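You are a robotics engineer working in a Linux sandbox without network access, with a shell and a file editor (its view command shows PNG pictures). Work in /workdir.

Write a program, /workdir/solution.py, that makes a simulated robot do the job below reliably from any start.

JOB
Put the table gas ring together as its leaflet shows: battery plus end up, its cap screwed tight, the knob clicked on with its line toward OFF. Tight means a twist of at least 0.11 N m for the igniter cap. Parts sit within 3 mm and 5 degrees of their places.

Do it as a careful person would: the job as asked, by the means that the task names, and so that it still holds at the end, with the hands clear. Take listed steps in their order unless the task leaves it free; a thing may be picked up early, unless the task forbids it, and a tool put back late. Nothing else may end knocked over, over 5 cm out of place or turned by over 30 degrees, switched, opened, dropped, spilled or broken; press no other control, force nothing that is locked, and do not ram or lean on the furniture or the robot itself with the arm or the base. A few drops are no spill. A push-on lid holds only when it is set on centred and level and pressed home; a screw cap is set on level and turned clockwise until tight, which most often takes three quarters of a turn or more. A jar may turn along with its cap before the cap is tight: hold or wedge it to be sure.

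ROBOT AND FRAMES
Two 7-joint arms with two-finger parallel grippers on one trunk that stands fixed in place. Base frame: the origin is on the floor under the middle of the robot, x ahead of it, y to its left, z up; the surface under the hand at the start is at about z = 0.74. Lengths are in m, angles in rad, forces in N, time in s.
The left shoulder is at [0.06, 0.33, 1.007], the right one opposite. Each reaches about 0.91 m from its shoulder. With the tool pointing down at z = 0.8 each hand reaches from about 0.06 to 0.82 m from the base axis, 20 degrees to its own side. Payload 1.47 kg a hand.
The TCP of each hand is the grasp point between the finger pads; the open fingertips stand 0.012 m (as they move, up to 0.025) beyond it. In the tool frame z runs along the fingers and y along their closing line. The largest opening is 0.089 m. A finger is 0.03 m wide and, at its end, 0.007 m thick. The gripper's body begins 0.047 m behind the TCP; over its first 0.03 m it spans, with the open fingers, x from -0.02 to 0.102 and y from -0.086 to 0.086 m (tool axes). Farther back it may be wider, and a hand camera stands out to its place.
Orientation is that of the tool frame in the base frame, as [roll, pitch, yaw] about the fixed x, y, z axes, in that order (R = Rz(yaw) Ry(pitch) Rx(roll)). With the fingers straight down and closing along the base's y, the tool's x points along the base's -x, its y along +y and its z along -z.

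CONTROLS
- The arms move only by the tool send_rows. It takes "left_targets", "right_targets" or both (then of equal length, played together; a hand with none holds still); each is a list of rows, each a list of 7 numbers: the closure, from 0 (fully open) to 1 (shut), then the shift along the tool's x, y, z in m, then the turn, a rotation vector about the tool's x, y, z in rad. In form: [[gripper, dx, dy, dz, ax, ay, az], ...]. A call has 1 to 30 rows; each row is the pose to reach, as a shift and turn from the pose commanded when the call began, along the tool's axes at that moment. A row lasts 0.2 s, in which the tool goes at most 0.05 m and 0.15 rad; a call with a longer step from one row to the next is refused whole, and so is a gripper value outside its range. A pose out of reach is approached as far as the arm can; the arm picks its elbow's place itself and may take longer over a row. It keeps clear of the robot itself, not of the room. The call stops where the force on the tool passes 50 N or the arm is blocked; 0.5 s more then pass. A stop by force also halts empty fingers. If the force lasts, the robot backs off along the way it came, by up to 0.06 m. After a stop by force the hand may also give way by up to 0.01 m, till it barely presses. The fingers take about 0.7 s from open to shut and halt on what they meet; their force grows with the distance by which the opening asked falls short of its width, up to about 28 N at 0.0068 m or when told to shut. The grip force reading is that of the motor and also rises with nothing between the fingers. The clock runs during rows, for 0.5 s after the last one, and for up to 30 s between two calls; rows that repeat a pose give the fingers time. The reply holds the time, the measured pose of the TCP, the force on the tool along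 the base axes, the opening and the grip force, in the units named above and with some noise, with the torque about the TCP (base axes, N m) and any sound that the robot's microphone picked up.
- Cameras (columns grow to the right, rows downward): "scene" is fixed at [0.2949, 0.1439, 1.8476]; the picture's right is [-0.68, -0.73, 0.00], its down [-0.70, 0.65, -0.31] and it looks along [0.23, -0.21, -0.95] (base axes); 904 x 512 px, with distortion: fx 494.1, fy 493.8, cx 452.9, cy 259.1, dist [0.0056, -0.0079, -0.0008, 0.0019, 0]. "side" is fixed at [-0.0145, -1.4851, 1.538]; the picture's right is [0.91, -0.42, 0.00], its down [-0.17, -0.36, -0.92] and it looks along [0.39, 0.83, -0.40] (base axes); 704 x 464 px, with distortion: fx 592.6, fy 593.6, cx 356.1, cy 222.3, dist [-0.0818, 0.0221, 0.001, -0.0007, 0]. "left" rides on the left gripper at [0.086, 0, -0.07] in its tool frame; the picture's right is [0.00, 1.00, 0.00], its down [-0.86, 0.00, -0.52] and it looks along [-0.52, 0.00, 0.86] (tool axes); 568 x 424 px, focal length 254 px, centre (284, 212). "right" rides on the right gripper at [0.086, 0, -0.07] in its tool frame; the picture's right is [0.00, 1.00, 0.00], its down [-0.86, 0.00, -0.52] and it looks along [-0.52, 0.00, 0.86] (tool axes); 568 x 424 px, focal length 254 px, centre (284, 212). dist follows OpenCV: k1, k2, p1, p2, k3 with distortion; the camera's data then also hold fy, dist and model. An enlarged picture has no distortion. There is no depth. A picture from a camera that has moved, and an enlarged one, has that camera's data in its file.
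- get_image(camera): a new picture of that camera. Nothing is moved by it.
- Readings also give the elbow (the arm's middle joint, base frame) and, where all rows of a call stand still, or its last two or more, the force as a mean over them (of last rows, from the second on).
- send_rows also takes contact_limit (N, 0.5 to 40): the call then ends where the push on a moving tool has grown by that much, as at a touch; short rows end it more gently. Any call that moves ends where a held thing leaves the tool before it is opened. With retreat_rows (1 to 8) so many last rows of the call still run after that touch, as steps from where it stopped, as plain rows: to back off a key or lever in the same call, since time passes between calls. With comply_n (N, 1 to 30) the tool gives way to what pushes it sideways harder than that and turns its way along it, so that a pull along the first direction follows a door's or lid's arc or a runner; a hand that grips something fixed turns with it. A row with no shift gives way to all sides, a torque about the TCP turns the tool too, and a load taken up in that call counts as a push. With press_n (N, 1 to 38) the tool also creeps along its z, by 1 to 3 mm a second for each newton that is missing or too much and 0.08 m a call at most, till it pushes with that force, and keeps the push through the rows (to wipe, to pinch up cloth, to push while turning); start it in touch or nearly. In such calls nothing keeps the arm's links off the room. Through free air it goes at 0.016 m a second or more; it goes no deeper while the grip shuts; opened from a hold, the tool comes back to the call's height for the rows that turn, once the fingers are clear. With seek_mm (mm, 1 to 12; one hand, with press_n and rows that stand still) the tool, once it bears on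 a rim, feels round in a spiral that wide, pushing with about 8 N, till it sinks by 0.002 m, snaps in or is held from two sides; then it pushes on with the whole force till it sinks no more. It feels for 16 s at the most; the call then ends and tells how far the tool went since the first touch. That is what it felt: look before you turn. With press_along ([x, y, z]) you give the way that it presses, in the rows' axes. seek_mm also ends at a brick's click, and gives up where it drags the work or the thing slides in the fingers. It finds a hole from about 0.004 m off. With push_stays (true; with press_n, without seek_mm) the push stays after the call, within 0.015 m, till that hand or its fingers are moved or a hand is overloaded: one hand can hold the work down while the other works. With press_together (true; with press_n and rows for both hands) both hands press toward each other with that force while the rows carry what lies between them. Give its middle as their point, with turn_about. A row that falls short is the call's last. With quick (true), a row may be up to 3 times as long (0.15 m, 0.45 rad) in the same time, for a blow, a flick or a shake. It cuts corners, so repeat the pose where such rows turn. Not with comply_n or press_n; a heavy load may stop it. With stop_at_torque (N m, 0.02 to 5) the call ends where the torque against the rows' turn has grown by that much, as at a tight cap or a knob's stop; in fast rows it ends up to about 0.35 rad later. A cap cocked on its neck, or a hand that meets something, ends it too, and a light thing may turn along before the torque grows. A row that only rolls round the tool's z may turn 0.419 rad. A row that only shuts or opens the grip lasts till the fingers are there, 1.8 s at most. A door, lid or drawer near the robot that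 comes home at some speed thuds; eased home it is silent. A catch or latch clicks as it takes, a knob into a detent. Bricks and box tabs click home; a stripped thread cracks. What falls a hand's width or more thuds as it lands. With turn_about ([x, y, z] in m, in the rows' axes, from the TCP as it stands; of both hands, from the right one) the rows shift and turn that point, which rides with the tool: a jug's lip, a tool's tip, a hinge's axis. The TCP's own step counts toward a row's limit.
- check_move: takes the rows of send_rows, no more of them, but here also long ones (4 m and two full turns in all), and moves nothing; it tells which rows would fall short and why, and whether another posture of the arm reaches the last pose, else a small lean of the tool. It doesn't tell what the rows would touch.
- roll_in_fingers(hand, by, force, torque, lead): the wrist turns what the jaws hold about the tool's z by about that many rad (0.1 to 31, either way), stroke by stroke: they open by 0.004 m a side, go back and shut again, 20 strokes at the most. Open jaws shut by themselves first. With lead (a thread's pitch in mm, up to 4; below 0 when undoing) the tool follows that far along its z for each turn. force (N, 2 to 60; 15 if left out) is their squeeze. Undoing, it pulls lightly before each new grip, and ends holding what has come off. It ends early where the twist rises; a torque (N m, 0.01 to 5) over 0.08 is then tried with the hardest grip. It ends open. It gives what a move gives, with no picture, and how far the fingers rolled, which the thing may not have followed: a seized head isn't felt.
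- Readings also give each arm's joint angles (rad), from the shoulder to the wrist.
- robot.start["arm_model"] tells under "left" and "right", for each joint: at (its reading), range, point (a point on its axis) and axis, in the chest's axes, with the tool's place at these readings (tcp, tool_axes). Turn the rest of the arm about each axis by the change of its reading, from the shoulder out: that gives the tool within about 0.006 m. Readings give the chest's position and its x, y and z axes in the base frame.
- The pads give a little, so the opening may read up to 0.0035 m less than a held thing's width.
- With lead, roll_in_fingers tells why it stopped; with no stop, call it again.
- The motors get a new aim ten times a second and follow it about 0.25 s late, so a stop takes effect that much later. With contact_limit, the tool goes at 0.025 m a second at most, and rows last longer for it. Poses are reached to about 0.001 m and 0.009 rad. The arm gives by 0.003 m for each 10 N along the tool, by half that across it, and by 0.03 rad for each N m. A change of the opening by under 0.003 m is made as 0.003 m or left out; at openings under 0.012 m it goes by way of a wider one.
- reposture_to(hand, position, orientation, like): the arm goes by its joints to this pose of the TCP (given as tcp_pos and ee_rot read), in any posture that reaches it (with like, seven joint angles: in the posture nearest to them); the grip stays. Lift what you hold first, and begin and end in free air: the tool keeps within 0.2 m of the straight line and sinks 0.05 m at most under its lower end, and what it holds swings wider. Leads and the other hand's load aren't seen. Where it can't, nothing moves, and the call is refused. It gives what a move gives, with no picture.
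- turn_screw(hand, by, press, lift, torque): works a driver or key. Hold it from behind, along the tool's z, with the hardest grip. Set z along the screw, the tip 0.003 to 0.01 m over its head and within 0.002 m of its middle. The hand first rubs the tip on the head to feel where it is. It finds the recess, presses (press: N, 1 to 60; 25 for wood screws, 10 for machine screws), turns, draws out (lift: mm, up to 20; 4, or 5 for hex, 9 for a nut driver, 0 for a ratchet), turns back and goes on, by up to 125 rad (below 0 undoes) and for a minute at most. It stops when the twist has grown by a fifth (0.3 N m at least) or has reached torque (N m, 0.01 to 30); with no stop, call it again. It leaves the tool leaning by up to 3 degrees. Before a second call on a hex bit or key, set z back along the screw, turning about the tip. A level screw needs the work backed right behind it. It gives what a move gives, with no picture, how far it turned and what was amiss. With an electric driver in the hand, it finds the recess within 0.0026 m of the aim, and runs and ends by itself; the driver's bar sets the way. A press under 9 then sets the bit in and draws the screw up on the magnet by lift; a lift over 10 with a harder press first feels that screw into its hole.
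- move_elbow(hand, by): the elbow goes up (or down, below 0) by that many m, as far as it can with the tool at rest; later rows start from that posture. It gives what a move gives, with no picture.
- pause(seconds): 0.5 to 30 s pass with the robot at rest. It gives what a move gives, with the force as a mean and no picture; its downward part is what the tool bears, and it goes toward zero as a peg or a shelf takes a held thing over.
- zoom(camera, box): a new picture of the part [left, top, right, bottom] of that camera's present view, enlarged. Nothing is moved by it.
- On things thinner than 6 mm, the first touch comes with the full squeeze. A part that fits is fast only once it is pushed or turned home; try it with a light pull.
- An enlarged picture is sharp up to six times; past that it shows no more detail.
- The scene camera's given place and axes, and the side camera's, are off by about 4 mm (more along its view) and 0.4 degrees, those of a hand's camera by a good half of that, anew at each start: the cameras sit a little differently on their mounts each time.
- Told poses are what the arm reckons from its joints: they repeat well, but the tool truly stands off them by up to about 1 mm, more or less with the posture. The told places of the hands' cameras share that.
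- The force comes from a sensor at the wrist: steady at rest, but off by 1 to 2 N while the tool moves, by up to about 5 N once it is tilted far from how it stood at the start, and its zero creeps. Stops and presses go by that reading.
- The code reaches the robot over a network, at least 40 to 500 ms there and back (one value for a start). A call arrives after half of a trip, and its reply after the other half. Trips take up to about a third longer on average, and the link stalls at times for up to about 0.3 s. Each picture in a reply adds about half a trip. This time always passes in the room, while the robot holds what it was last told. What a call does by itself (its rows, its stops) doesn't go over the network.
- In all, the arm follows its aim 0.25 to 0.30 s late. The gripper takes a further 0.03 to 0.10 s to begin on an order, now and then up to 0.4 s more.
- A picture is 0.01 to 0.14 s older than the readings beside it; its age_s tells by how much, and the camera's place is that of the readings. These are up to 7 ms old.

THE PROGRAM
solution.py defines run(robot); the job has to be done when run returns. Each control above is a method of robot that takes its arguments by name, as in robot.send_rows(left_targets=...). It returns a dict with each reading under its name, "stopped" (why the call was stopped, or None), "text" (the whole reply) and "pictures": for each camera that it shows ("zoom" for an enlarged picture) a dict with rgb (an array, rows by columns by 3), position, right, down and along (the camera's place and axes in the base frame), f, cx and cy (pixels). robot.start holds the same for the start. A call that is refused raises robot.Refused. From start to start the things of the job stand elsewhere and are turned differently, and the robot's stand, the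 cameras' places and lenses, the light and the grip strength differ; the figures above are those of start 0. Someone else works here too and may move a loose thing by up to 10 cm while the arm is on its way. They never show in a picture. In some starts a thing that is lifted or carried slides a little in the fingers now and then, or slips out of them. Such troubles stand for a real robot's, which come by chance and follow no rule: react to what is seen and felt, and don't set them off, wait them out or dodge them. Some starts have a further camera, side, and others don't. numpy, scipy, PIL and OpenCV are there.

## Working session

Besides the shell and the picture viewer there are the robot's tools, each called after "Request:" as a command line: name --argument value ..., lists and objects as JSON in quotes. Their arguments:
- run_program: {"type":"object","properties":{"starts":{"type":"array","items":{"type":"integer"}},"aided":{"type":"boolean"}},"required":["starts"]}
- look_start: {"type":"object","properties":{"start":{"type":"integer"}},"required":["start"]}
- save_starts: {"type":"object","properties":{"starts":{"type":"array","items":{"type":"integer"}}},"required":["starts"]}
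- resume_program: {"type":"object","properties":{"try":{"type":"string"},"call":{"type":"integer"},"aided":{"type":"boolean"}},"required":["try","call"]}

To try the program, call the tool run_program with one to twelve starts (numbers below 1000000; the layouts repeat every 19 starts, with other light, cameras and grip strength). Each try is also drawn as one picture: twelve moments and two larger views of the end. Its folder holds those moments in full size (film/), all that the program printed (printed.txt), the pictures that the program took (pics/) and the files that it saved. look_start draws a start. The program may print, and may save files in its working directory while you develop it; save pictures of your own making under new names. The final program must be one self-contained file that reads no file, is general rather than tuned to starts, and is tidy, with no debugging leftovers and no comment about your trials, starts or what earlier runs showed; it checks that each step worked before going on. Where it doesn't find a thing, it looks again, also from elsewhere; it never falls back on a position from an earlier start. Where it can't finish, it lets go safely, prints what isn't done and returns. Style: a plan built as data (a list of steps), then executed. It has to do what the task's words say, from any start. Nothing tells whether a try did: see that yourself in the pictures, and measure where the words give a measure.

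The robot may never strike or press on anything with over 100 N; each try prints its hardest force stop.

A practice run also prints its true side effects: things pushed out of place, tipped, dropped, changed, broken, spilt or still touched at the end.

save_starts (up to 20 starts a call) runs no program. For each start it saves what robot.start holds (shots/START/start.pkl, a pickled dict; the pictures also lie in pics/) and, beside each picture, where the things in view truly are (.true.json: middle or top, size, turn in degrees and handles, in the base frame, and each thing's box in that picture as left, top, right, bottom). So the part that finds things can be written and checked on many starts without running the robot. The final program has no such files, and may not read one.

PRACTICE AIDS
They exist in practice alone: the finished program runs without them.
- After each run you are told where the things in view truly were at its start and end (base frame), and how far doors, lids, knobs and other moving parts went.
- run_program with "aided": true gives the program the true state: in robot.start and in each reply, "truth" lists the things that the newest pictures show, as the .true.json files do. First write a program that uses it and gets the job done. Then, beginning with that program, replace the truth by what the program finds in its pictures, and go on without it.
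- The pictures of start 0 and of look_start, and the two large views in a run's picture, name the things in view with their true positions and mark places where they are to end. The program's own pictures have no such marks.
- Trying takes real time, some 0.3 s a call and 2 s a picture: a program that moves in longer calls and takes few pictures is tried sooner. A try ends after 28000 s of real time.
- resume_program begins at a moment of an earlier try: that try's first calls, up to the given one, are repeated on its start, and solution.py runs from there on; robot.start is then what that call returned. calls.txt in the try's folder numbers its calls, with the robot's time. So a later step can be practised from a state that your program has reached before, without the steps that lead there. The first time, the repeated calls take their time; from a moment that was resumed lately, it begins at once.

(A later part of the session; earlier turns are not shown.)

```bash
cd /workdir && cat dev/40_bench.py dev/50_work.py dev/55_choose.py
```

```text
# ---------------------------------------------------------------- what is on the table

GOOD = 0.33  # the least share of a thing's edges that the pictures have to show
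FREELY = np.array([3 * MM, 3 * MM, 3 * MM, 0.06, 0.06, 0.06])
IN_SLOT = pose(axes=turn(-0.045 * Y_AXIS))  # a pot support leans toward its arm


def half_turned(thing):
    """The thing turned end for end about the vertical."""
    about = pose(thing.middle)
    return thing.moved(about @ SPINS[12] @ inverse(about) @ thing.at)


def is_spinless(thing):
    """Whether the thing looks the same however it is turned about the vertical."""
    return thing.name in KINDS and KINDS[thing.name].round and abs(thing.at[2, 2]) > 0.995


def overlap(a, b):
    """Whether two things stand in one another's place."""
    points, others = (carry(thing.at, skin(thing.shape, 4 * MM)) for thing in (a, b))
    return np.mean(cKDTree(others).query(points, distance_upper_bound=4 * MM)[0] < 1) > 0.15


def lies_at(part, at):
    """Whether the part has this pose, as nearly as a seat holds it."""
    angle = np.linalg.norm(twist_between(part.at, at)[3:])
    if KINDS[part.name].round:
        angle = np.arccos(np.clip(part.at[:3, 2] @ at[:3, 2], -1, 1))
    return np.linalg.norm(part.at[:3, 3] - at[:3, 3]) < 2.8 * MM and angle < 0.08


def near_or_far(thing, views, others, near, far, frame=None):
    """The match close to where the thing is expected, unless one farther off is clearly better."""
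    close, wide = (match(thing, views, others, spread, frame) for spread in (near, far))
    if wide.score < 1.15 * close.score + 0.02:
        return close
    return match(wide.thing, views, others, far / 3, frame)


class Bench:
    """The gas ring, the parts that are in it, the loose things round it and the room that they leave."""

    def __init__(self, views):
        self.front, self.back, self.wall = Survey(views, [], Grid(6 * MM)).table_edges()
        self.stove, self.loose, self.fitted = None, [], []
        self.find_stove(views)
        self.map_clutter(views)

    @property
    def things(self):
        return [self.stove] + self.fitted + self.loose

    def others(self, thing):
        return [other for other in self.things if other is not thing]

    def relief(self, without=None, plus=()):
        return Relief(self.clutter, self.others(without) + list(plus), self.wall)

    def on_top(self, grid, margin):
        return ((grid.x > self.front + margin) & (grid.x < self.back - margin))[:, None] & (grid.y < self.wall - margin)

    def free_seats(self, name):
        return [at for at in (self.stove.at @ seat for seat in KINDS[name].seats)
                if not any(part.name == name and np.linalg.norm(part.at[:3, 3] - at[:3, 3]) < 0.02 for part in self.fitted)]

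    def missing(self):
        """The names of the parts that are neither in their seats nor known to lie about."""
        return [name for name in KINDS
                for _ in range(len(self.free_seats(name)) - sum(thing.name == name for thing in self.loose))]

    def best(self, guesses, views, spread):
        """The guesses, each laid onto the pictures of the hands' cameras, best first."""
        close = [view for view in views if view.mount is not None]
        return sorted((match(guess, close, [] if guess.shape is STOVE else self.things, spread) for guess in guesses),
                      key=lambda found: -found.score)

    def find_stove(self, views):
        survey = Survey(views, [], Grid(6 * MM))
        guesses = [Thing(STOVE, at, "gas ring") for at in
                   survey.candidates(STOVE, rests_of(STOVE, [UP], [48]), 4, self.on_top(survey.grid, 0.05))]
        guesses += [half_turned(guess) for guess in guesses] + [self.stove] * bool(self.stove)
        found = self.best(guesses, views, on_table(6 * MM, 0.06))
        if not found or found[0].score < GOOD:
            raise Trouble("the gas ring is not in sight")
        self.move_stove(self.best([found[0].thing], views, on_table(2 * MM, 0.01))[0].thing.at)

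    def move_stove(self, at):
        """Sets the gas ring, with all that is in it, level on the table under this pose of it."""
        top = carry(at, (0, 0, PLATE_Z * MM))
        at = pose((*top[:2], TABLE_Z), turn(UP * heading(at[:3, 0])))
        self.fitted = [part.moved(at @ inverse(self.stove.at) @ part.at) for part in self.fitted]
        self.stove = Thing(STOVE, at, "gas ring")

    def register(self, view, in_front=()):
        """Corrects the camera's place by the gas ring in its picture; tells whether that shows."""
        spread = [2 * MM] * 3 + [0.004] * 3 if view.mount is not None else [6 * MM] * 3 + [0.007] * 3
        found = match(self.stove, [view], self.loose + list(in_front), spread, view.eye, self.fitted)
        if found.score < 0.75 * GOOD or found.seen < 25:
            return False
        view.eye = self.stove.at @ inverse(found.thing.at) @ view.eye
        return True

    def review(self, view, part):
        """Sets the part to where this picture shows it, and checks that the things round it are still there."""
        found = match(part, [view], self.others(part), on_table(4 * MM, 0 if is_spinless(part) else 0.08))
        if found.score < 0.8 * GOOD:
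            raise Trouble(f"the {part.name} is not where it was")
        part.at = found.thing.at
        for other in self.loose:
            if other.name in KINDS and other is not part and np.linalg.norm(other.middle - part.middle) < 0.2:
                _, score, seen = match(other, [view], self.others(other), on_table(3 * MM, 0.05))
                if seen > 40 and score < 0.4 * GOOD:
                    raise Trouble(f"the {other.name} is not where it was")

    def map_clutter(self, views):
        for view in views:
            if view.mount is None:
                self.register(view)
        survey = Survey(views, self.things, Grid(4 * MM))
        known = cv2.dilate(survey.grid.heights(self.things), np.ones((9, 9), np.uint8)) > 0
        heights = survey.clutter(self.on_top(survey.grid, 0.015) & ~known)
        self.clutter = cv2.resize(heights, Relief.GRID.shape[::-1], interpolation=cv2.INTER_NEAREST)
        self.clutter[np.ix_(Relief.GRID.x < 0.15, abs(Relief.GRID.y) < 0.42)] = 0.28  # the robot's own trunk

    def search(self, survey, name, shape, rests, count):
        """Places on the table where the pictures show this shape in one of these rests, best first."""
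        guesses = [Thing(shape, at, name) for at in survey.candidates(shape, rests, count, self.on_top(survey.grid, 0))]
        guesses += [half_turned(guess) for guess in guesses if not is_spinless(guess)]
        return self.best(guesses, survey.views, on_table(3 * MM, 0.15))

    def search_sides(self, survey, name, ups):
        """Places where the pictures show this part lying on the table with one of these sides up."""
        kind, found = KINDS[name], []
        for up in ups:
            yaws = 1 if kind.round and abs(up[2]) == 1 else 12 if kind.shape.radius < 0.04 else 36
            found += self.search(survey, name, kind.shape, rests_of(kind.shape, [up], [yaws]), 4 if yaws == 1 else 12)
        return found

    def search_slots(self, survey):
        """Places where the pictures show a pot support standing in the drying block."""
        rests = [pose(axes=turn(UP * yaw)) @ pose(SLOTS[0][2, 3] * UP) @ IN_SLOT for yaw in np.radians(np.arange(0, 360, 10))]
        return self.search(survey, "pot support", SUPPORT, rests, 12)

    def search_fallen(self, views, name, spot):
        """Poses near the spot in which the pictures show this part lying on anything, in any way."""
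        kind = KINDS[name]
        half = 0.17 + kind.shape.radius
        survey = Survey(views, self.things, Grid(4 * MM, spot[:2] - half, spot[:2] + half), see_over=True)
        guesses = [Thing(kind.shape, at, name) for at in survey.landings(kind.shape, attitudes_of(kind), 8)]
        guesses += [Thing(kind.shape, at, name) for at in self.free_seats(name) if np.linalg.norm(at[:2, 3] - spot[:2]) < half]
        found = self.best(guesses, views, FREELY * (1, 1, 1, 2, 2, 2))
        return self.best([entry.thing for entry in found[:4]], views, FREELY / 2)

    def admit(self, found, least=GOOD):
        """Takes the best of these matches for the missing parts, as far as they don't stand in each other's place."""
        for thing, score, _ in sorted(found, key=lambda entry: -entry.score):
            parts = [other for other in self.loose if other.name in KINDS]
            if thing.name in self.missing() and score > least and not any(overlap(thing, other) for other in parts):
                seated = any(lies_at(thing, at) for at in self.free_seats(thing.name))
                (self.fitted if seated else self.loose).append(thing)

    def find_block(self, views, earlier):
        """Finds the drying block under the pot supports that stand in it, and more of them; or else where it was."""
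        standing = [thing for thing in self.loose if thing.name == "pot support"
                    and thing.at[2, 2] > 0.98 and thing.at[2, 3] < TABLE_Z + 0.02]
        if not standing:
            self.loose += [found.thing for found in self.best(earlier, views, on_table(2 * MM, 0.02)) if found.score > 0.3 * GOOD]
            return
        feet = np.array([thing.at[:3, 3] for thing in standing])
        axes = turn(UP * heading(sum(thing.at[:3, 0] for thing in standing)))
        guesses = [Thing(BLOCK, pose(feet[0] - axes @ slot[:3, 3], axes), "block") for slot in SLOTS]
        empty = [cKDTree(feet).query(carry(block.at, SLOTS[:, :3, 3]))[0] > 0.015 for block in guesses]
        block = self.best([block for block, gaps in zip(guesses, empty) if gaps.sum() == min(map(sum, empty))], views,
                          on_table(MM, 0.02))[0].thing
        self.loose.append(block)
        guesses = [Thing(SUPPORT, block.at @ slot @ IN_SLOT, "pot support") for slot in SLOTS
                   if np.linalg.norm(feet - carry(block.at, slot[:3, 3]), axis=1).min() > 0.015]
        self.admit(self.best(guesses, views, on_table(2 * MM, 0.03)), 0.8 * GOOD)

    def take_stock(self, views, fallen=None, spot=None):
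        """Finds the gas ring, the holders and the parts anew; the part named may have fallen near the spot."""
        close, earlier, self.loose = [view for view in views if view.mount is not None], self.loose, []
        self.find_stove(views)
        survey = Survey(close, self.things, Grid(3 * MM))
        found = self.best([thing for thing in earlier if thing.name in KINDS], close, on_table(2 * MM, 0.03))
        for name in dict.fromkeys(self.missing()):
            found += self.search_slots(survey) if name == "pot support" else self.search_sides(survey, name, KINDS[name].ups[:1])
        self.admit([entry for entry in found if entry.thing.name != fallen or fallen == "pot support"])
        self.find_block(close, [thing for thing in earlier if thing.name == "block"])
        for name in sorted(set(self.missing()), key=lambda name: name != fallen):
            guesses = [entry for entry in found if entry.thing.name == name]
            guesses += self.search_sides(Survey(close, self.things, Grid(3 * MM)), name, KINDS[name].ups)
            for place in [spot] * (name == fallen) + [thing.middle for thing in earlier if thing.name == name][:1] + [self.stove.middle]:
                if name in self.missing():
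                    self.admit(guesses + self.search_fallen(close, name, place))
        stands = self.search(Survey(close, self.things, Grid(3 * MM)), "cell stand", CELL_STAND, rests_of(CELL_STAND, [UP], [12]), 12)
        self.loose += [stand.thing for stand in stands[:1] if stand.score > 0.8 * GOOD]
        self.map_clutter(views)


# ---------------------------------------------------------------- moving about and looking

def pointing_down(yaw, pitch):
    """Tool axes with the fingers down; at yaw 0 the camera is on the robot's side, and pitch leans them away from it."""
    return turn(UP * yaw) @ np.diag([-1.0, 1, -1]) @ turn(-Y_AXIS * pitch)


class Robot:
    """Both arms, and the bench as they know it."""

    def __init__(self, robot):
        readings = dict(robot.start)
        self.robot, self.hands = robot, [Hand(robot, side, readings) for side in ("left", "right")]
        overview = View(robot.start["pictures"]["scene"])
        self.scene_tone = overview.tone
        self.bench = Bench([hand.first_view for hand in self.hands] + [overview])
        self.rests = {hand: self.resting_place(hand) for hand in self.hands}

    def partner(self, hand):
        return self.hands[hand is self.hands[0]]

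    def partner_balls(self, hand, resting=False):
        """Balls that cover the other arm, with room for it to go down with what it holds."""
        other = self.partner(hand)
        centres, radii, _ = arm_balls(other.chain, (self.rests[other][1] if resting else other.joints)[None])
        if other.held and not resting:
            return np.vstack([centres[0], centres[0] - 0.05 * UP]), np.tile(radii, 2)
        return centres[0], radii

    def resting_place(self, hand):
        """A pose and posture out of the other arm's way."""
        places = [(0.3, hand.chain.side * y, 1.13) for y in (0.45, 0.35, 0.28, 0.22, 0.16)]
        targets = np.array([pose(place, pointing_down(yaw, 0)) for place in places for yaw in (1.2, 2.2, 4.2)])
        joints, cost = stances(hand.chain, targets, np.zeros(len(targets)), self.bench.relief(), self.partner_balls(hand))
        best = np.argmin(cost - 8 * abs(targets[:, 1, 3]))
        return targets[best], joints[best]

    def way(self, hand, target, joints):
        load, other = gripper_skin(hand.gap), self.partner(hand)
        if hand.held:
            load = np.vstack([load, carry(hand.held.at, skin(hand.held.shape, 8 * MM))])
        relief = self.bench.relief(plus=[other.load] if other.held else [])
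        return route(hand.chain, hand.joints, target, joints, load, relief, self.partner_balls(hand))

    def follow(self, hand, way):
        if way is None:
            raise Trouble(f"the {hand.side} hand has no free way")
        for at, posture in way:
            stopped = hand.swing(at, posture)
            if stopped:
                raise Trouble(f"the {hand.side} hand was stopped: {stopped}")

    def go(self, hand, target, joints):
        self.follow(hand, self.way(hand, target, joints))

    def park(self, hand):
        if hand.post != "rest":
            self.go(hand, *self.rests[hand])
            hand.post = "rest"

    def turn_camera(self, hand, point, distances, dislike):
        """Takes the hand to where its camera sees the point, if it can; `dislike` rates the lines of sight."""
        relief, (centres, radii) = self.bench.relief(), self.partner_balls(hand)
        sight = CAMERA[:3, :3] @ unit([0, -0.18, 1])
        targets = np.array([pose(point - axes @ (sight * distance + CAMERA[:3, 3]), axes) for distance in distances
                            for axes in (pointing_down(yaw, pitch) for yaw in np.arange(0, 6.2, 0.35)
                                         for pitch in (-0.25, 0, 0.3, 0.55, 0.8))])
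        lines = point + (carry_all(targets, CAMERA[None, :3, 3]) - point) * np.linspace(0.2, 1, 40)[:, None]
        passing = np.linalg.norm(lines[:, 6:, None] - centres[:len(Chain.BALLS) + 2], axis=3) - radii[:len(Chain.BALLS) + 2]
        in_sight = (relief.headroom(lines, Relief.TIGHT) > 0) & (passing.min(axis=(1, 2)) > 0)
        targets = targets[in_sight & (relief.headroom(carry_all(targets, gripper_skin(hand.gap)), Relief.WIDE) > 0.03)]
        if len(targets):
            joints, cost = stances(hand.chain, targets, np.zeros(len(targets)), relief, (centres, radii))
            cost = cost + dislike(targets[:, :3, :3] @ sight) + 0.25 * abs(joints - hand.joints).max(axis=1)
            for best in np.argsort(cost)[:min(4, np.sum(cost < np.inf))]:
                way = self.way(hand, targets[best], joints[best])
                if way:
                    self.follow(hand, way)
                    return True
        return False

    def look_round(self, point, radius, phase=0.0):
        """Pictures of a place from four sides."""
        hand, views = self.hands[int(point[1] < 0)], []
        self.park(self.partner(hand))
        for side in phase + np.radians([45, 135, 225, 315]):
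            wanted = turn(UP * side) @ unit([1, 0, -1.2])
            if self.turn_camera(hand, point, (0.3, 0.38), lambda rays: 4 * np.linalg.norm(rays - wanted, axis=1)):
                views.append(hand.look(point + radius * np.vstack([np.eye(3), -np.eye(3)])))
        return views

    def survey(self, attempt, fallen=None, spot=None):
        """Looks over the whole table, from other places at each attempt, and round the spot where a part may have fallen."""
        bench, views = self.bench, []
        side_step = (0, 0.04, -0.04)[attempt % 3]
        rounds = [[(0.17, 0.16), (0.42, 0.18), (0.42, 0.45), (0.17, 0.42)], [(0.17, 0.68), (0.45, 0.7), (0.42, 0.92), (0.17, 0.92)]]
        for hand, spots in zip(self.hands, rounds):
            self.park(self.partner(hand))
            for ahead, aside in spots:
                point = np.array([bench.front + ahead + side_step, bench.wall - aside - side_step, TABLE_Z])
                if self.turn_camera(hand, point, (0.4,), lambda rays: 3 * (1 + rays[:, 2])):
                    hand.open_to(WIDEST)
                    views.append(hand.look())
        if fallen:
            views += self.look_round(np.r_[spot[:2], TABLE_Z + 0.06], 0.15, 0.6 * attempt)
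        views.append(View(self.robot.get_image(camera="scene")["pictures"]["scene"], self.scene_tone))
        bench.take_stock(views, fallen, spot)


# ---------------------------------------------------------------- choosing hands, grips and resting places

Goal = namedtuple("Goal", "poses entry seated final")  # where a part is to go: all the poses that would do
Access = namedtuple("Access", "cost tool joints rise")
Leg = namedtuple("Leg", "cost hand part grip take goal")
NO_ACCESS, NO_LEG = Access(np.inf, None, None, 0), Leg(np.inf, None, None, None, None, None)
APPROACH, RELEASE = 0.014, 0.009  # how much wider than a part the fingers stand as they come to it and leave it


def top_of(thing):
    return carry(thing.at, thing.shape.points)[:, 2].max()


class Chooser(Robot):
    """Works out how a part gets from where it is to where it belongs."""

    def access(self, hand, tools, gap, rise, relief, travel=0.0, lean=1.1):
        """The best of these tool poses for the hand to come down to."""
        cost = tilt_cost(tools, lean)
        tools, cost = tools[cost < np.inf], cost[cost < np.inf]
        if len(tools):
            cost = cost + fit_cost(tools, gap, relief)
            tools, cost = tools[cost < np.inf], cost[cost < np.inf]
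        if not len(tools):
            return NO_ACCESS
        joints, stance_cost = stances(hand.chain, tools, np.full(len(tools), rise), relief, self.partner_balls(hand, True))
        cost = cost + stance_cost + travel * abs(joints - hand.joints).max(axis=1)
        best = cost.argmin()
        return Access(cost[best], tools[best], joints[best], rise)

    def legs(self, part, goals, relief):
        """For each goal, the best way to take the part there in one grip; the goals have the same side up."""
        kind, best = KINDS[part.name], [NO_LEG] * len(goals)
        sources = variants(kind, part.at)
        rise = max(0.045, TABLE_Z + 0.115 - top_of(part))
        for grip in grips(kind, [sources[0][2, :3], goals[0].poses[0][2, :3]], goals[0].seated):
            for hand in self.hands:
                take = self.access(hand, sources @ grip.tool, grip.width + APPROACH, rise, relief, 0.03)
                for k, goal in enumerate(goals):
                    cost = grip.cost + take.cost
                    if cost < best[k].cost:
                        cost += self.access(hand, goal.poses @ grip.tool, grip.width + RELEASE, goal.entry + 0.035, relief).cost
                    if cost < best[k].cost:
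                        best[k] = Leg(cost, hand, part, grip, take, goal)
        return best

    def seats(self, name):
        """The goals at which such a part is still lacking."""
        kind = KINDS[name]
        return [Goal(variants(kind, at), kind.entry * MM, True, True) for at in self.bench.free_seats(name)]

    def free_spots(self, radius, relief, count):
        """Bare places on the table, the roomiest and handiest first."""
        grid = Relief.GRID
        bare = (relief.maps[Relief.TIGHT] < TABLE_Z + 2 * MM) & self.bench.on_top(grid, 0.02)
        room = cv2.distanceTransform(bare.astype(np.uint8), cv2.DIST_L2, 5) * grid.cell - radius
        merit = np.where(room > 0.01, 3 * np.minimum(room, 0.06) - np.hypot(grid.x[:, None] - 0.45, 0.5 * grid.y), -np.inf)
        spots = []
        while len(spots) < count and merit.max() > -np.inf:
            i, j = np.unravel_index(merit.argmax(), merit.shape)
            spots.append(np.array([grid.x[i], grid.y[j], TABLE_Z]))
            merit[np.hypot(grid.x[:, None] - grid.x[i], grid.y - grid.y[j]) < 0.1] = -np.inf
        return spots

    def way_stations(self, part, relief):
        """Places where the part can be set down to be gripped anew, in groups that have the same side up."""
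        kind, ups = KINDS[part.name], [UP]
        if part.name == "pot support":
            yield [seat._replace(final=False) for seat in self.seats(part.name)
                   if np.linalg.norm(seat.poses[0][:3, 3] - part.at[:3, 3]) > 0.02]
            ups = []
        spots = self.free_spots(kind.shape.radius, relief, 4)
        for up in ups + [up for up in kind.ups if abs(up[2]) < 0.9]:
            rests = rests_of(kind.shape, [up], [1 if kind.round and up[2] == 1 else 8])
            yield [Goal(variants(kind, shifted(rest, spot))[:None if up[2] == 1 else 1], 0.0, False, False)
                   for spot in spots[:max(2, 4 // len(rests))] for rest in rests]

    def detour(self, part, seat, relief, stops):
        """The first leg, at the cost of all, of a way to the seat with so many stops."""
        if stops == 0:
            return self.legs(part, [seat], relief)[0]
        best = NO_LEG
        for stations in self.way_stations(part, relief):
            for leg in sorted(self.legs(part, stations, relief) if stations else [], key=lambda leg: leg.cost):
                if leg.cost + 3 * (stops - 1) < best.cost:
                    cost = leg.cost + self.detour(part.moved(leg.goal.poses[0]), seat, relief, stops - 1).cost
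                    best = min(best, leg._replace(cost=cost), key=lambda leg: leg.cost)
            if best.cost < np.inf or stops == 1:
                break
        return best

    def choose(self, name):
        """The next leg for a part of this name: to the seat that is hardest to reach, by way of stations if need be."""
        parts, seats = [thing for thing in self.bench.loose if thing.name == name], self.seats(name)
        if not parts:
            raise Trouble(f"the {name} is not in sight")
        reliefs = [self.bench.relief(part) for part in parts]
        options = zip(*(self.legs(part, seats, relief) for part, relief in zip(parts, reliefs)))
        seat, leg = max(zip(seats, (min(legs, key=lambda leg: leg.cost) for legs in options)), key=lambda pair: pair[1].cost)
        for stops in (1, 2):
            if leg.cost == np.inf:
                leg = min((self.detour(part, seat, relief, stops) for part, relief in zip(parts, reliefs)), key=lambda leg: leg.cost)
        if leg.cost == np.inf:
            raise Trouble(f"no hand can take the {name} to its place")
        return leg
```

```bash
cd /workdir && cat dev/60_handle.py dev/70_plan.py dev/log.py dev/build.py dev/ed.py dev/e6.py
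```

```text
# ---------------------------------------------------------------- taking parts up and setting them down

TOUCH = 5.0  # N
# How far a held part may sit from where it was last seen: as it was gripped, and after it has slid.
AS_GRIPPED = np.array([0.6 * MM, 0.4 * MM, 0.6 * MM, 0.008, 0.01, 0.006])
SLID = np.array([5 * MM, 0.5 * MM, 7 * MM, 0.02, 0.15, 0.015])


def surroundings(thing, margin):
    """Points that frame the thing with a margin."""
    return np.vstack([carry(thing.at, thing.shape.points), thing.middle + np.vstack([np.eye(3), -np.eye(3)]) * margin])


class Handler(Chooser):
    """Takes parts up and sets them down, looking before each move and checking after it."""

    def __init__(self, robot):
        super().__init__(robot)
        self.worker = None  # the hand that last went for a part

    def reach_for(self, hand, part, grip, take):
        """Brings the open fingers down round the part, aiming by a picture from above it."""
        self.park(self.partner(hand))
        self.worker = hand
        self.go(hand, shifted(take.tool, UP * take.rise), take.joints)
        hand.open_to(grip.width + APPROACH)
        on_part = inverse(part.at) @ take.tool
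        self.bench.review(hand.look(), part)
        tool = part.at @ on_part
        hand.glide(shifted(tool, UP * take.rise))
        if hand.glide(tool, contact_limit=TOUCH) and hand.aim[2, 3] > tool[2, 3] + 1.5 * MM:
            raise Trouble(f"the fingers met something on their way to the {part.name}")

    def shut_on(self, hand, part, grip):
        hand.open_to(0)
        if not max(grip.width - 5 * MM, 0.5 * MM) < hand.gap < grip.width + 3 * MM:
            raise Trouble(f"the fingers missed the {part.name}")

    def pick(self, hand, part, grip, take):
        """Grips the part and draws it up, along its own axis if it stands in something."""
        self.reach_for(hand, part, grip, take)
        self.shut_on(hand, part, grip)
        self.bench.loose.remove(part)
        hand.held, hand.held_gap = part.moved(inverse(hand.aim) @ part.at), hand.gap
        axis = part.at[:3, 2] if part.at[2, 2] > 0.99 else UP
        if hand.glide(shifted(hand.aim, axis * 0.025), pace=0.008) or hand.rise(take.rise - 0.025):
            raise Trouble(f"the {part.name} is caught")

    def bring(self, hand, goal):
        """Carries the held part to above its goal; tells the pose that it is to have there."""
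        over = self.access(hand, goal.poses @ inverse(hand.held.at), hand.held_gap + RELEASE, goal.entry + 0.035,
                           self.bench.relief(), 0.15, 1.25)
        if over.cost == np.inf:
            raise Trouble(f"the {hand.held.name} can't be set down as it is held")
        self.go(hand, shifted(over.tool, UP * over.rise), over.joints)
        return over.tool @ hand.held.at

    def post_watcher(self, hand, target):
        """Has the other hand look at the seat from the side."""
        point = target[:3, 3] + UP * (KINDS[hand.held.name].entry + 8) * MM
        own_sight = unit(point - carry(hand.aim, CAMERA[:3, 3]))

        def dislike(rays):
            if hand.held.name == "pot support":
                return 6 * (1 - abs(rays @ target[:3, 1]))
            return 2 * abs(rays @ own_sight) + 1.5 * ramp(abs(rays @ hand.aim[:3, 1]), 0.35, 0.8) - 2 * rays[:, 2]

        watcher = self.partner(hand)
        if self.turn_camera(watcher, point, (0.28, 0.35, 0.44), dislike):
            watcher.post = "watch"

    def observe(self, hand, part):
        """Pictures of the part by the hand and by its watcher, each placed by the gas ring in it."""
        views, watcher = [hand.look(surroundings(part, 0.1))], self.partner(hand)
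        if not self.bench.register(views[0], [part]):
            raise Trouble("the gas ring is not where it was")
        if watcher.post == "watch":
            view = watcher.look(surroundings(part.moved(shifted(part.at, -0.02 * UP)), 0.09))
            if self.bench.register(view, [part, hand.gripper]):
                views.append(view)
        return views

    def measure_held(self, hand, target):
        """Measures how the part sits between the fingers; tells where its seat is as the arm reckons."""
        views = self.observe(hand, hand.load)
        tool = views[0].tool
        found = near_or_far(hand.held.moved(tool @ hand.held.at), views, self.bench.things + [hand.gripper], AS_GRIPPED, SLID, tool)
        if found.score < 0.6 * GOOD:
            raise Trouble(f"the {hand.held.name} sits askew in the fingers")
        hand.held = found.thing.moved(inverse(tool) @ found.thing.at)
        return pose(carry(hand.measured() @ inverse(tool), target[:3, 3]), target[:3, :3])

    def line_up(self, hand, target, height):
        """Steers the held part to this height over its seat; tells where that is as the arm reckons."""
        for _ in range(4):
            seat = self.measure_held(hand, target)
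            wanted = shifted(seat, UP * height)
            if np.linalg.norm(twist_between(hand.aim @ hand.held.at, wanted) * (1, 1, 0.5, 0.05, 0.05, 0.05)) < 1.5 * MM:
                break
            if hand.glide(wanted @ inverse(hand.held.at), pace=0.008, contact_limit=TOUCH):
                raise Trouble(f"the {hand.held.name} met something over its seat")
        return seat

    def lower(self, hand, target, force=TOUCH):
        """Lets the held part down until it bears on something; tells how far it still is above the target."""
        hand.glide(shifted(target, UP * -force * 0.5 * MM) @ inverse(hand.held.at), pace=0.003, contact_limit=force)
        return hand.load.at[2, 3] - target[2, 3]

    def feel_in(self, hand):
        """Searches for the opening by touch, and pushes the part in."""
        hand.glide(hand.aim, rest=2, press_n=8, seek_mm=3, press_along=(-hand.aim[2, :3]).tolist())
        hand.aim = hand.measured()

    def set_in(self, hand, goal):
        """Puts the held part into its seat, without letting go; tells its pose there."""
        target = self.bring(hand, goal)
        self.post_watcher(hand, target)
        entered = max(2.5 * MM, goal.entry - 6 * MM)
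        for attempt in range(4):
            seat = self.line_up(hand, target, goal.entry + 6 * MM)
            lacking = self.lower(hand, seat)
            if lacking > entered and attempt % 2:
                self.feel_in(hand)
            elif 3 * MM < lacking < entered:
                self.lower(hand, seat, 12)
            seat = self.measure_held(hand, target)
            off = hand.load.at[:3, 3] - seat[:3, 3]
            if np.hypot(*off[:2]) < 2.8 * MM and off[2] < entered:
                return target
            hand.rise(goal.entry + 10 * MM - off[2], pace=0.005)
        raise Trouble(f"the {hand.held.name} doesn't go into its seat")

    def open_and_rise(self, hand):
        hand.open_to(hand.gap + RELEASE)
        hand.rise(0.05, pace=0.01)

    def let_go(self, hand, at):
        """Leaves the held part, which is then taken to lie loose at this pose."""
        part, hand.held = hand.held.moved(at), None
        self.bench.loose.append(part)
        self.open_and_rise(hand)
        return part

    def set_down(self, hand, goal):
        target = self.bring(hand, goal)
        self.lower(hand, target)
        self.let_go(hand, target)

    def confirm(self, hand, part):
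        """Checks in pictures that a part lies at the pose that it is taken to have; tells where it lies."""
        bench = self.bench
        group = bench.loose if part in bench.loose else bench.fitted
        group.remove(part)
        views = self.observe(hand, part)
        spread = FREELY * (1, 1, 1, 1, 1, not KINDS[part.name].round)
        found = near_or_far(part, views, bench.things + [hand.gripper], spread / 4, spread)
        if found.score < 0.75 * GOOD or not lies_at(found.thing, part.at):
            bench.loose.append(found.thing)
            raise Trouble(f"the {part.name} doesn't lie as it should")
        bench.fitted.append(found.thing)

    def put_aside(self, hand):
        """Sets the held part down on a bare place, the way up that it is."""
        shape = hand.held.shape
        rests = rests_of(shape, [hand.load.at[2, :3]], [24])
        spots = self.free_spots(shape.radius + 0.015, self.bench.relief(), 3) or self.free_spots(0, self.bench.relief(), 1)
        self.set_down(hand, Goal(np.array([shifted(rest, spot) for spot in spots for rest in rests]), 0.015, False, False))

    def take_hold(self, name):
        """Brings a hand's open fingers straight down round a part that is in its seat; tells the hand, part and grip."""
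        kind, part = KINDS[name], next(thing for thing in self.bench.fitted if thing.name == name)
        part.at = self.bench.stove.at @ kind.seats[0]
        relief = self.bench.relief(part)
        options = [(self.access(hand, variants(kind, part.at) @ grip.tool, grip.width + APPROACH, 0.05, relief, 0.1), hand, grip)
                   for grip in grips(kind, [UP], True) if grip.tool[2, 2] < -0.999 for hand in self.hands]
        take, hand, grip = min(options, key=lambda option: option[0].cost + option[2].cost + 0.5 * (option[1] is not self.worker))
        if take.cost == np.inf:
            raise Trouble(f"no hand gets at the {name}")
        self.reach_for(hand, part, grip, take)
        return hand, part, grip


# ---------------------------------------------------------------- the steps of the job

TIGHT = 0.18  # N m
THREAD_PITCH, THREAD_DEPTH = 1.6, 3.3 * MM  # mm a turn, and in all
LEAST_TURN = 4.5  # rad; a cap that sticks sooner is cocked


class Fitter(Handler):
    """Carries out the steps of the plan."""

    def __init__(self, robot):
        super().__init__(robot)
        self.turned, self.fast = 0.0, set()

    def fit(self, name):
        """Takes a part to its seat, setting it down on the way if it has to be gripped anew."""
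        for _ in range(4):
            _, hand, part, grip, take, goal = self.choose(name)
            self.pick(hand, part, grip, take)
            if not goal.seated:
                self.set_down(hand, goal)
                continue
            part = self.let_go(hand, self.set_in(hand, goal))
            if goal.final:
                self.fast.discard(name)
                return self.confirm(hand, part)
        raise Trouble(f"no grip on the {name} will do")

    def screw_tight(self, name):
        """Turns the cap clockwise until the twist is there; one that sticks too soon is turned back first."""
        hand, part, _ = self.take_hold(name)
        for _ in range(3):
            stopped = hand.roll(16, TIGHT, THREAD_PITCH)
            self.turned += abs(hand.readings["fingers rolled"])
            if stopped and "torque asked for" in stopped:
                if self.turned > LEAST_TURN:
                    self.fast.add(name)
                    break
                hand.roll(-self.turned - 1.5, 2 * TIGHT, -THREAD_PITCH)
                self.turned = 0.0
            elif stopped:
                break
        self.open_and_rise(hand)
        if name not in self.fast:
            raise Trouble(f"the {name} doesn't get tight")

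    def click_on(self, name):
        """Presses the knob home, harder each time till it snaps; failing that, a light pull has to show it fast."""
        hand, part, grip = self.take_hold(name)
        self.shut_on(hand, part, grip)
        for force in (20, 30, 40):
            hand.glide(shifted(hand.aim, -0.04 * UP), pace=0.002, contact_limit=force)
            if "snap" in hand.readings["text"]:
                self.fast.add(name)
                break
        else:
            height = hand.measured()[2, 3]
            hand.rise(6 * MM, pace=0.0005, contact_limit=3)
            if hand.measured()[2, 3] < height + 2.5 * MM:
                self.fast.add(name)
        self.open_and_rise(hand)
        if name not in self.fast:
            raise Trouble(f"the {name} doesn't click on")

    def inspect(self, name):
        """Looks at the gas ring from all sides for parts that have been pushed out of their seats."""
        bench = self.bench
        views = [view for view in self.look_round(bench.stove.middle + 0.05 * UP, 0.14) if bench.register(view)]
        for part in list(bench.fitted):
            if part.name in ("crown", "pot support"):
                found = near_or_far(part, views, bench.others(part), FREELY / 4, FREELY)
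                if found.seen > 40 and (found.score < 0.5 * GOOD or not lies_at(found.thing, part.at)):
                    bench.fitted.remove(part)
                    bench.loose.append(found.thing)
                    raise Trouble(f"the {part.name} has left its seat")
        self.fast.add(name)

    def is_done(self, step):
        if step.action is Fitter.fit:
            return sum(part.name == step.part for part in self.bench.fitted) >= step.count
        return step.part in self.fast

    def withdraw(self):
        """Gets the working hand empty and up; tells the place that it was over."""
        hand = self.worker
        if hand is None or hand.post:
            return None
        if hand.held:
            try:
                hand.rise(0.04, pace=0.008, contact_limit=2 * TOUCH)
                self.park(self.partner(hand))
                self.put_aside(hand)
            except Trouble as trouble:
                print(f"setting a part aside: {trouble}")
        if hand.held:
            hand.glide(shifted(hand.aim, (TABLE_Z - hand.aim[2, 3]) * UP), pace=0.005, contact_limit=TOUCH)
            self.let_go(hand, hand.load.at)
        elif hand.aim[2, 3] < TABLE_Z + 0.2:
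            self.open_and_rise(hand)
        self.worker = None
        return hand.aim[:3, 3]

    def clear_off(self):
        for hand in sorted(self.hands, key=lambda hand: hand.post is None):
            self.park(hand)


Step = namedtuple("Step", "action part count words")
PLAN = [
    Step(Fitter.fit, "drip pan", 1, "lay the drip pan round the jet"),
    Step(Fitter.fit, "burner body", 1, "set the burner body on the jet"),
    Step(Fitter.fit, "flame ring", 1, "set the flame ring on the burner body"),
    Step(Fitter.fit, "black cap", 1, "set the black cap on the flame ring"),
    Step(Fitter.fit, "crown", 1, "set the crown in the black cap"),
    Step(Fitter.fit, "wind shield", 1, "stand the wind shield in the drip pan"),
    *[Step(Fitter.fit, "pot support", count, f"stand pot support {count} in a socket, arm inward") for count in (1, 2, 3, 4)],
    Step(Fitter.fit, "battery", 1, "put the battery in, plus end up"),
    Step(Fitter.fit, "igniter cap", 1, "set the igniter cap on"),
    Step(Fitter.screw_tight, "igniter cap", 1, "screw the igniter cap tight"),
    Step(Fitter.fit, "knob", 1, "set the knob on its shaft, line toward OFF"),
    Step(Fitter.click_on, "knob", 1, "click the knob on"),
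    Step(Fitter.inspect, "gas ring", 1, "look the gas ring over"),
]
TRIES_PER_STEP = 5


def execute(fitter, plan):
    """Works through the plan; after any trouble it empties the hands, looks at everything anew and goes on from there."""
    troubles, step, spot = dict.fromkeys(plan, 0), None, None
    while max(troubles.values()) < TRIES_PER_STEP:
        try:
            place = fitter.withdraw()
            spot = spot if place is None else place
            fallen = step.part if step and step.action is Fitter.fit and spot is not None else None
            fitter.survey(sum(troubles.values()), fallen, spot)
            for step in plan:
                if not fitter.is_done(step):
                    step.action(fitter, step.part)
            return
        except Trouble as trouble:
            troubles[step or plan[0]] += 1
            print(f"{(step or plan[0]).words}: {trouble}")


def run(robot):
    try:
        fitter = Fitter(robot)
    except Trouble as trouble:
        print(f"not done: anything, as {trouble}")
        return
    execute(fitter, PLAN)
    for finish in (fitter.withdraw, fitter.clear_off):
        try:
            finish()
        except Trouble as trouble:
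            print(f"clearing off: {trouble}")
    undone = [step.words for step in PLAN if not fitter.is_done(step)]
    print("not done: " + "; ".join(undone) if undone else "the gas ring is put together")


# ======== dev logging
import pickle,time,traceback
np.set_printoptions(precision=3,suppress=True,linewidth=200)
LOG=open('log.txt','a'); STATE={'n':0,'t':0}
def say(*a): print(f"[{STATE['t']:.0f}]",*a,file=LOG,flush=True)
def tw(a,b): t=twist_between(a,b); return np.r_[t[:3]*1000,np.degrees(t[3:])].round(1)
class Spy:
    def __init__(s,r): s.r=r; s.start=r.start; s.Refused=r.Refused; s.pics=[]
    def __getattr__(s,name):
        def f(**k):
            try: r=getattr(s.r,name)(**k)
            except s.r.Refused as e: say('REFUSED',name,e,{a:np.round(b,3).tolist() for a,b in k.items() if a in('position','orientation','like')},'from',STATE.get(k.get('hand'))); raise
            STATE['n']+=1; STATE['t']=r.get('time',STATE['t'])
            h=k.get('hand') or ('left' if 'left_targets' in k else 'right' if 'right_targets' in k else None)
            if h:
                STATE[h]=(r[h+'_tcp_pos'],r[h+'_ee_rot'],r[h+'_joint angles'])
                o={a:b for a,b in k.items() if a not in('hand','position','orientation','like','press_along') and 'targets' not in a}
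                snd=[l for l in r['text'].split('\n') if 'sound' in l.lower() or 'heard' in l.lower() or 'note' in l.lower()]
                say(f"  #{STATE['n']} {name[:4]} {h[0]}",np.round(np.array(r[h+'_tcp_pos'])*1000,1),'F',np.round(r[h+'_wrist_force'],1),'g',round(r[h+'_finger_gap']*1000,1),o or '',(r['stopped'] or '').replace('the force on the tool changed by as much as was asked','TOUCH').replace('; the commanded pose is now the measured one','')[:200],*snd)
                if name in('roll_in_fingers',) or 'seek_mm' in k: say('     TEXT',[l for l in r['text'].split('\n') if not l.startswith(('left_','right_','chest'))])
            else: s.pics.append(0); STATE['pic']=len(s.pics)-1; STATE['truth']=r.get('truth')
            return r
        return f
REC=[]
NAME={'brass flame ring':'flame ring','black burner cap':'black cap','small brass crown':'crown','wind shield ring':'wind shield','gas knob':'knob','table gas ring':'gas ring'}
def true_error(th):
    T=[t for t in STATE.get('truth') or [] if NAME.get(t['name'],t['name'])==th.name]
    if not T: return ''
    t=min(T,key=lambda t:np.linalg.norm(t['centre']-th.middle)); return f"ERR {((th.middle-t['centre'])*1000).round(1)} tilt {t.get('tilt')}/{np.degrees(np.arccos(th.at[2,2].clip(-1,1))):.1f}"
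def dump(): pickle.dump(REC,open('rec.pkl','wb'))
_match=match; QUIET=[True]
_View=View.__init__
def vinit(s,picture,*a):
    _View(s,picture,*a); s.pic=STATE.get('pic'); s.args=a
View.__init__=vinit
PP=lambda l:[(t.name,t.at,None if t.name else round(2*t.shape.points[0,1].__abs__(),3)) for t in l]
def VV(views): return [dict(pic=v.pic,tone=v.tone,mount=v.mount,gap=v.gap,eye=v.eye.copy()) for v in views]
def match(thing,views,others,spread,frame=None,riders=()):
    f=_match(thing,views,others,spread,frame,riders)
    if thing.name and not QUIET[0]:
        REC.append(dict(views=VV(views),name=thing.name,at=thing.at,others=PP(others),riders=PP(riders),spread=spread,frame=frame,found=f.thing.at,score=f.score,truth=STATE.get('truth')))
        if f.seen>20 or len(views)>1: say(f'     see{len(REC)-1}x{len(views)}',thing.name,round(f.score,2),int(f.seen),'moved',tw(thing.at,f.thing.at),true_error(f.thing) or (f.thing.middle*1000).round(1))
    return f
_stock=Bench.take_stock
def take_stock(s,views,fallen=None,spot=None):
    STATE['stock']=STATE.get('stock',0)+1
    pickle.dump(dict(views=VV(views),fallen=fallen,spot=spot,stove=s.stove.at,loose=PP(s.loose),fitted=PP(s.fitted),edges=(s.front,s.back,s.wall),truth=STATE.get('truth')),open(f"stock{STATE['stock']}.pkl",'wb'))
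    QUIET[0]=True; t=time.time(); _stock(s,views,fallen,spot); QUIET[0]=False
    say('STOCK missing',s.missing(),round(time.time()-t),'s fitted',len(s.fitted),'; '.join(f"{t.name[:7]} {(t.middle*1000).round().astype(int).tolist()} {t.at[2,2]:.2f}" for t in s.loose))
    pickle.dump((s.stove.at,[(t.name,t.at) for t in s.loose],s.clutter,[(t.name,t.at) for t in s.fitted]),open(f"bench{STATE['stock']}.pkl",'wb'))
Bench.take_stock=take_stock
_choose=Chooser.choose
def choose(s,name):
    t=time.time(); l=_choose(s,name); say('LEG',name,l.hand.side,round(l.cost,1),'tilt',int(np.degrees(np.arccos(-l.take.tool[2,2].clip(-1,1)))),'w',l.grip.width,'final' if l.goal.final else 'station',(l.goal.poses[0][:3,3]*1000).round(),round(time.time()-t),'s'); return l
Chooser.choose=choose
_lower=Handler.lower
def lower(s,*a):
    v=_lower(s,*a); say('     lacking',round(v*1000,1)); return v
Handler.lower=lower
_lies=lies_at
def lies_at(part,at):
    r=_lies(part,at)
    if not QUIET[0]: say('     LIES',part.name,r,tw(at,part.at))
    return r
_T=Trouble.__init__
def tinit(s,*a): Exception.__init__(s,*a); say('TROUBLE',*a)
Trouble.__init__=tinit
_run=run
def run(robot):
    pickle.dump(robot.start,open('start.pkl','wb'))
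    try: _run(Spy(robot))
    finally: dump()
import sys,glob
fs=sorted(glob.glob('/workdir/dev/[0-9][0-9]_*.py'))+['/workdir/dev/'+a+'.py' for a in sys.argv[1:]]
open('/workdir/solution.py','w').write(''.join(open(f).read() for f in fs))
def sub(f,*pairs):
    s=open(f).read()
    for a,b in zip(pairs[::2],pairs[1::2]):
        assert a in s,(f,a); s=s.replace(a,b)
    open(f,'w').write(s)
def between(f,a,b,new):
    s=open(f).read(); i=s.index(a); j=s.index(b,i) if b else len(s); open(f,'w').write(s[:i]+new+s[j:])
def run(robot):
    S=pickle.load(open('/workdir/shots/2/start.pkl','rb')); st=robot.start
    for h in ('left','right'):
        ch=Chain(S['arm_model'][h],pose(S['chest position'],np.transpose(S['chest axes'])))
        q=np.array(st[h+'_joint angles']); c,r,_=arm_balls(ch,q[None]); print(h,q,st[h+'_elbow']); print((np.c_[c[0],r]*1000).round().astype(int).tolist())
    robot.get_image(camera='scene')
    try: robot.get_image(camera='side')
    except robot.Refused: pass
```

```bash
cd /workdir && ls runs/017_start2 runs/017_start2/pics | tail -30; cat runs/017_start2/printed.txt | head; cat dev/mont.py; cat runs/017_start2/calls.txt | tail -5
```

```text
runs/017_start2:
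calls.txt
film
film.png
log.txt
pics
printed.txt
solution.py

runs/017_start2/pics:
318_scene.json
318_scene.png
319_side.json
319_side.png
left [-0.209  0.215  0.346  1.501  0.712  1.297  0.557] [0.1722, 0.336, 1.2833]
[[102, 339, 1202, 60], [170, 316, 1284, 60], [160, 247, 1289, 55], [236, 260, 1331, 55], [308, 322, 1343, 50], [357, 316, 1336, 48], [406, 337, 1301, 36], [455, 350, 1275, 34], [519, 340, 1268, 44], [519, 315, 1293, 45], [519, 282, 1325, 47], [594, 304, 1326, 47], [599, 266, 1287, 45], [603, 231, 1252, 43], [609, 180, 1200, 70], [676, 221, 1182, 35], [614, 135, 1154, 50]]
right [ 0.504  0.723 -0.028  1.103  0.017  1.318  1.264] [0.2651, -0.2189, 1.192]
[[176, -266, 1157, 60], [256, -201, 1191, 60], [223, -139, 1190, 55], [301, -120, 1225, 55], [391, -152, 1235, 50], [434, -129, 1222, 48], [495, -143, 1210, 36], [551, -145, 1197, 34], [606, -114, 1181, 44], [590, -82, 1181, 45], [569, -42, 1181, 47], [643, -21, 1191, 47], [643, -21, 1136, 45], [643, -21, 1086, 43], [643, -21, 1014, 70], [700, -77, 1024, 35], [643, -21, 949, 50]]
import sys,glob
from PIL import Image,ImageDraw
def mont(files,cols,out='tmp/m.png',w=568,rot=False,h=None):
    ims=[Image.open(f).convert('RGB') if isinstance(f,str) else Image.fromarray(f) for f in files]
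    h=h or int(w*ims[0].height/ims[0].width)
    M=Image.new('RGB',(w*cols,h*((len(ims)+cols-1)//cols)))
    for i,(im,f) in enumerate(zip(ims,files)):
        s=min(w/im.width,h/im.height); im=im.resize((int(im.width*s),int(im.height*s)),Image.LANCZOS)
        if rot: im=im.rotate(180)
        if isinstance(f,str): ImageDraw.Draw(im).text((2,2),f.split('/')[-1],fill=(255,255,0))
        M.paste(im,((i%cols)*w,(i//cols)*h))
    M.save(out)
if __name__=='__main__':
    a=sys.argv[1:]; rot='-r' in a; a=[x for x in a if x!='-r']
    mont(a[2:],int(a[0]),w=int(a[1]),rot=rot)
275 467.5 s reposture_to
276 470.1 s reposture_to
277 472.8 s reposture_to
278 473.0 s get_image
279 473.3 s get_image
```

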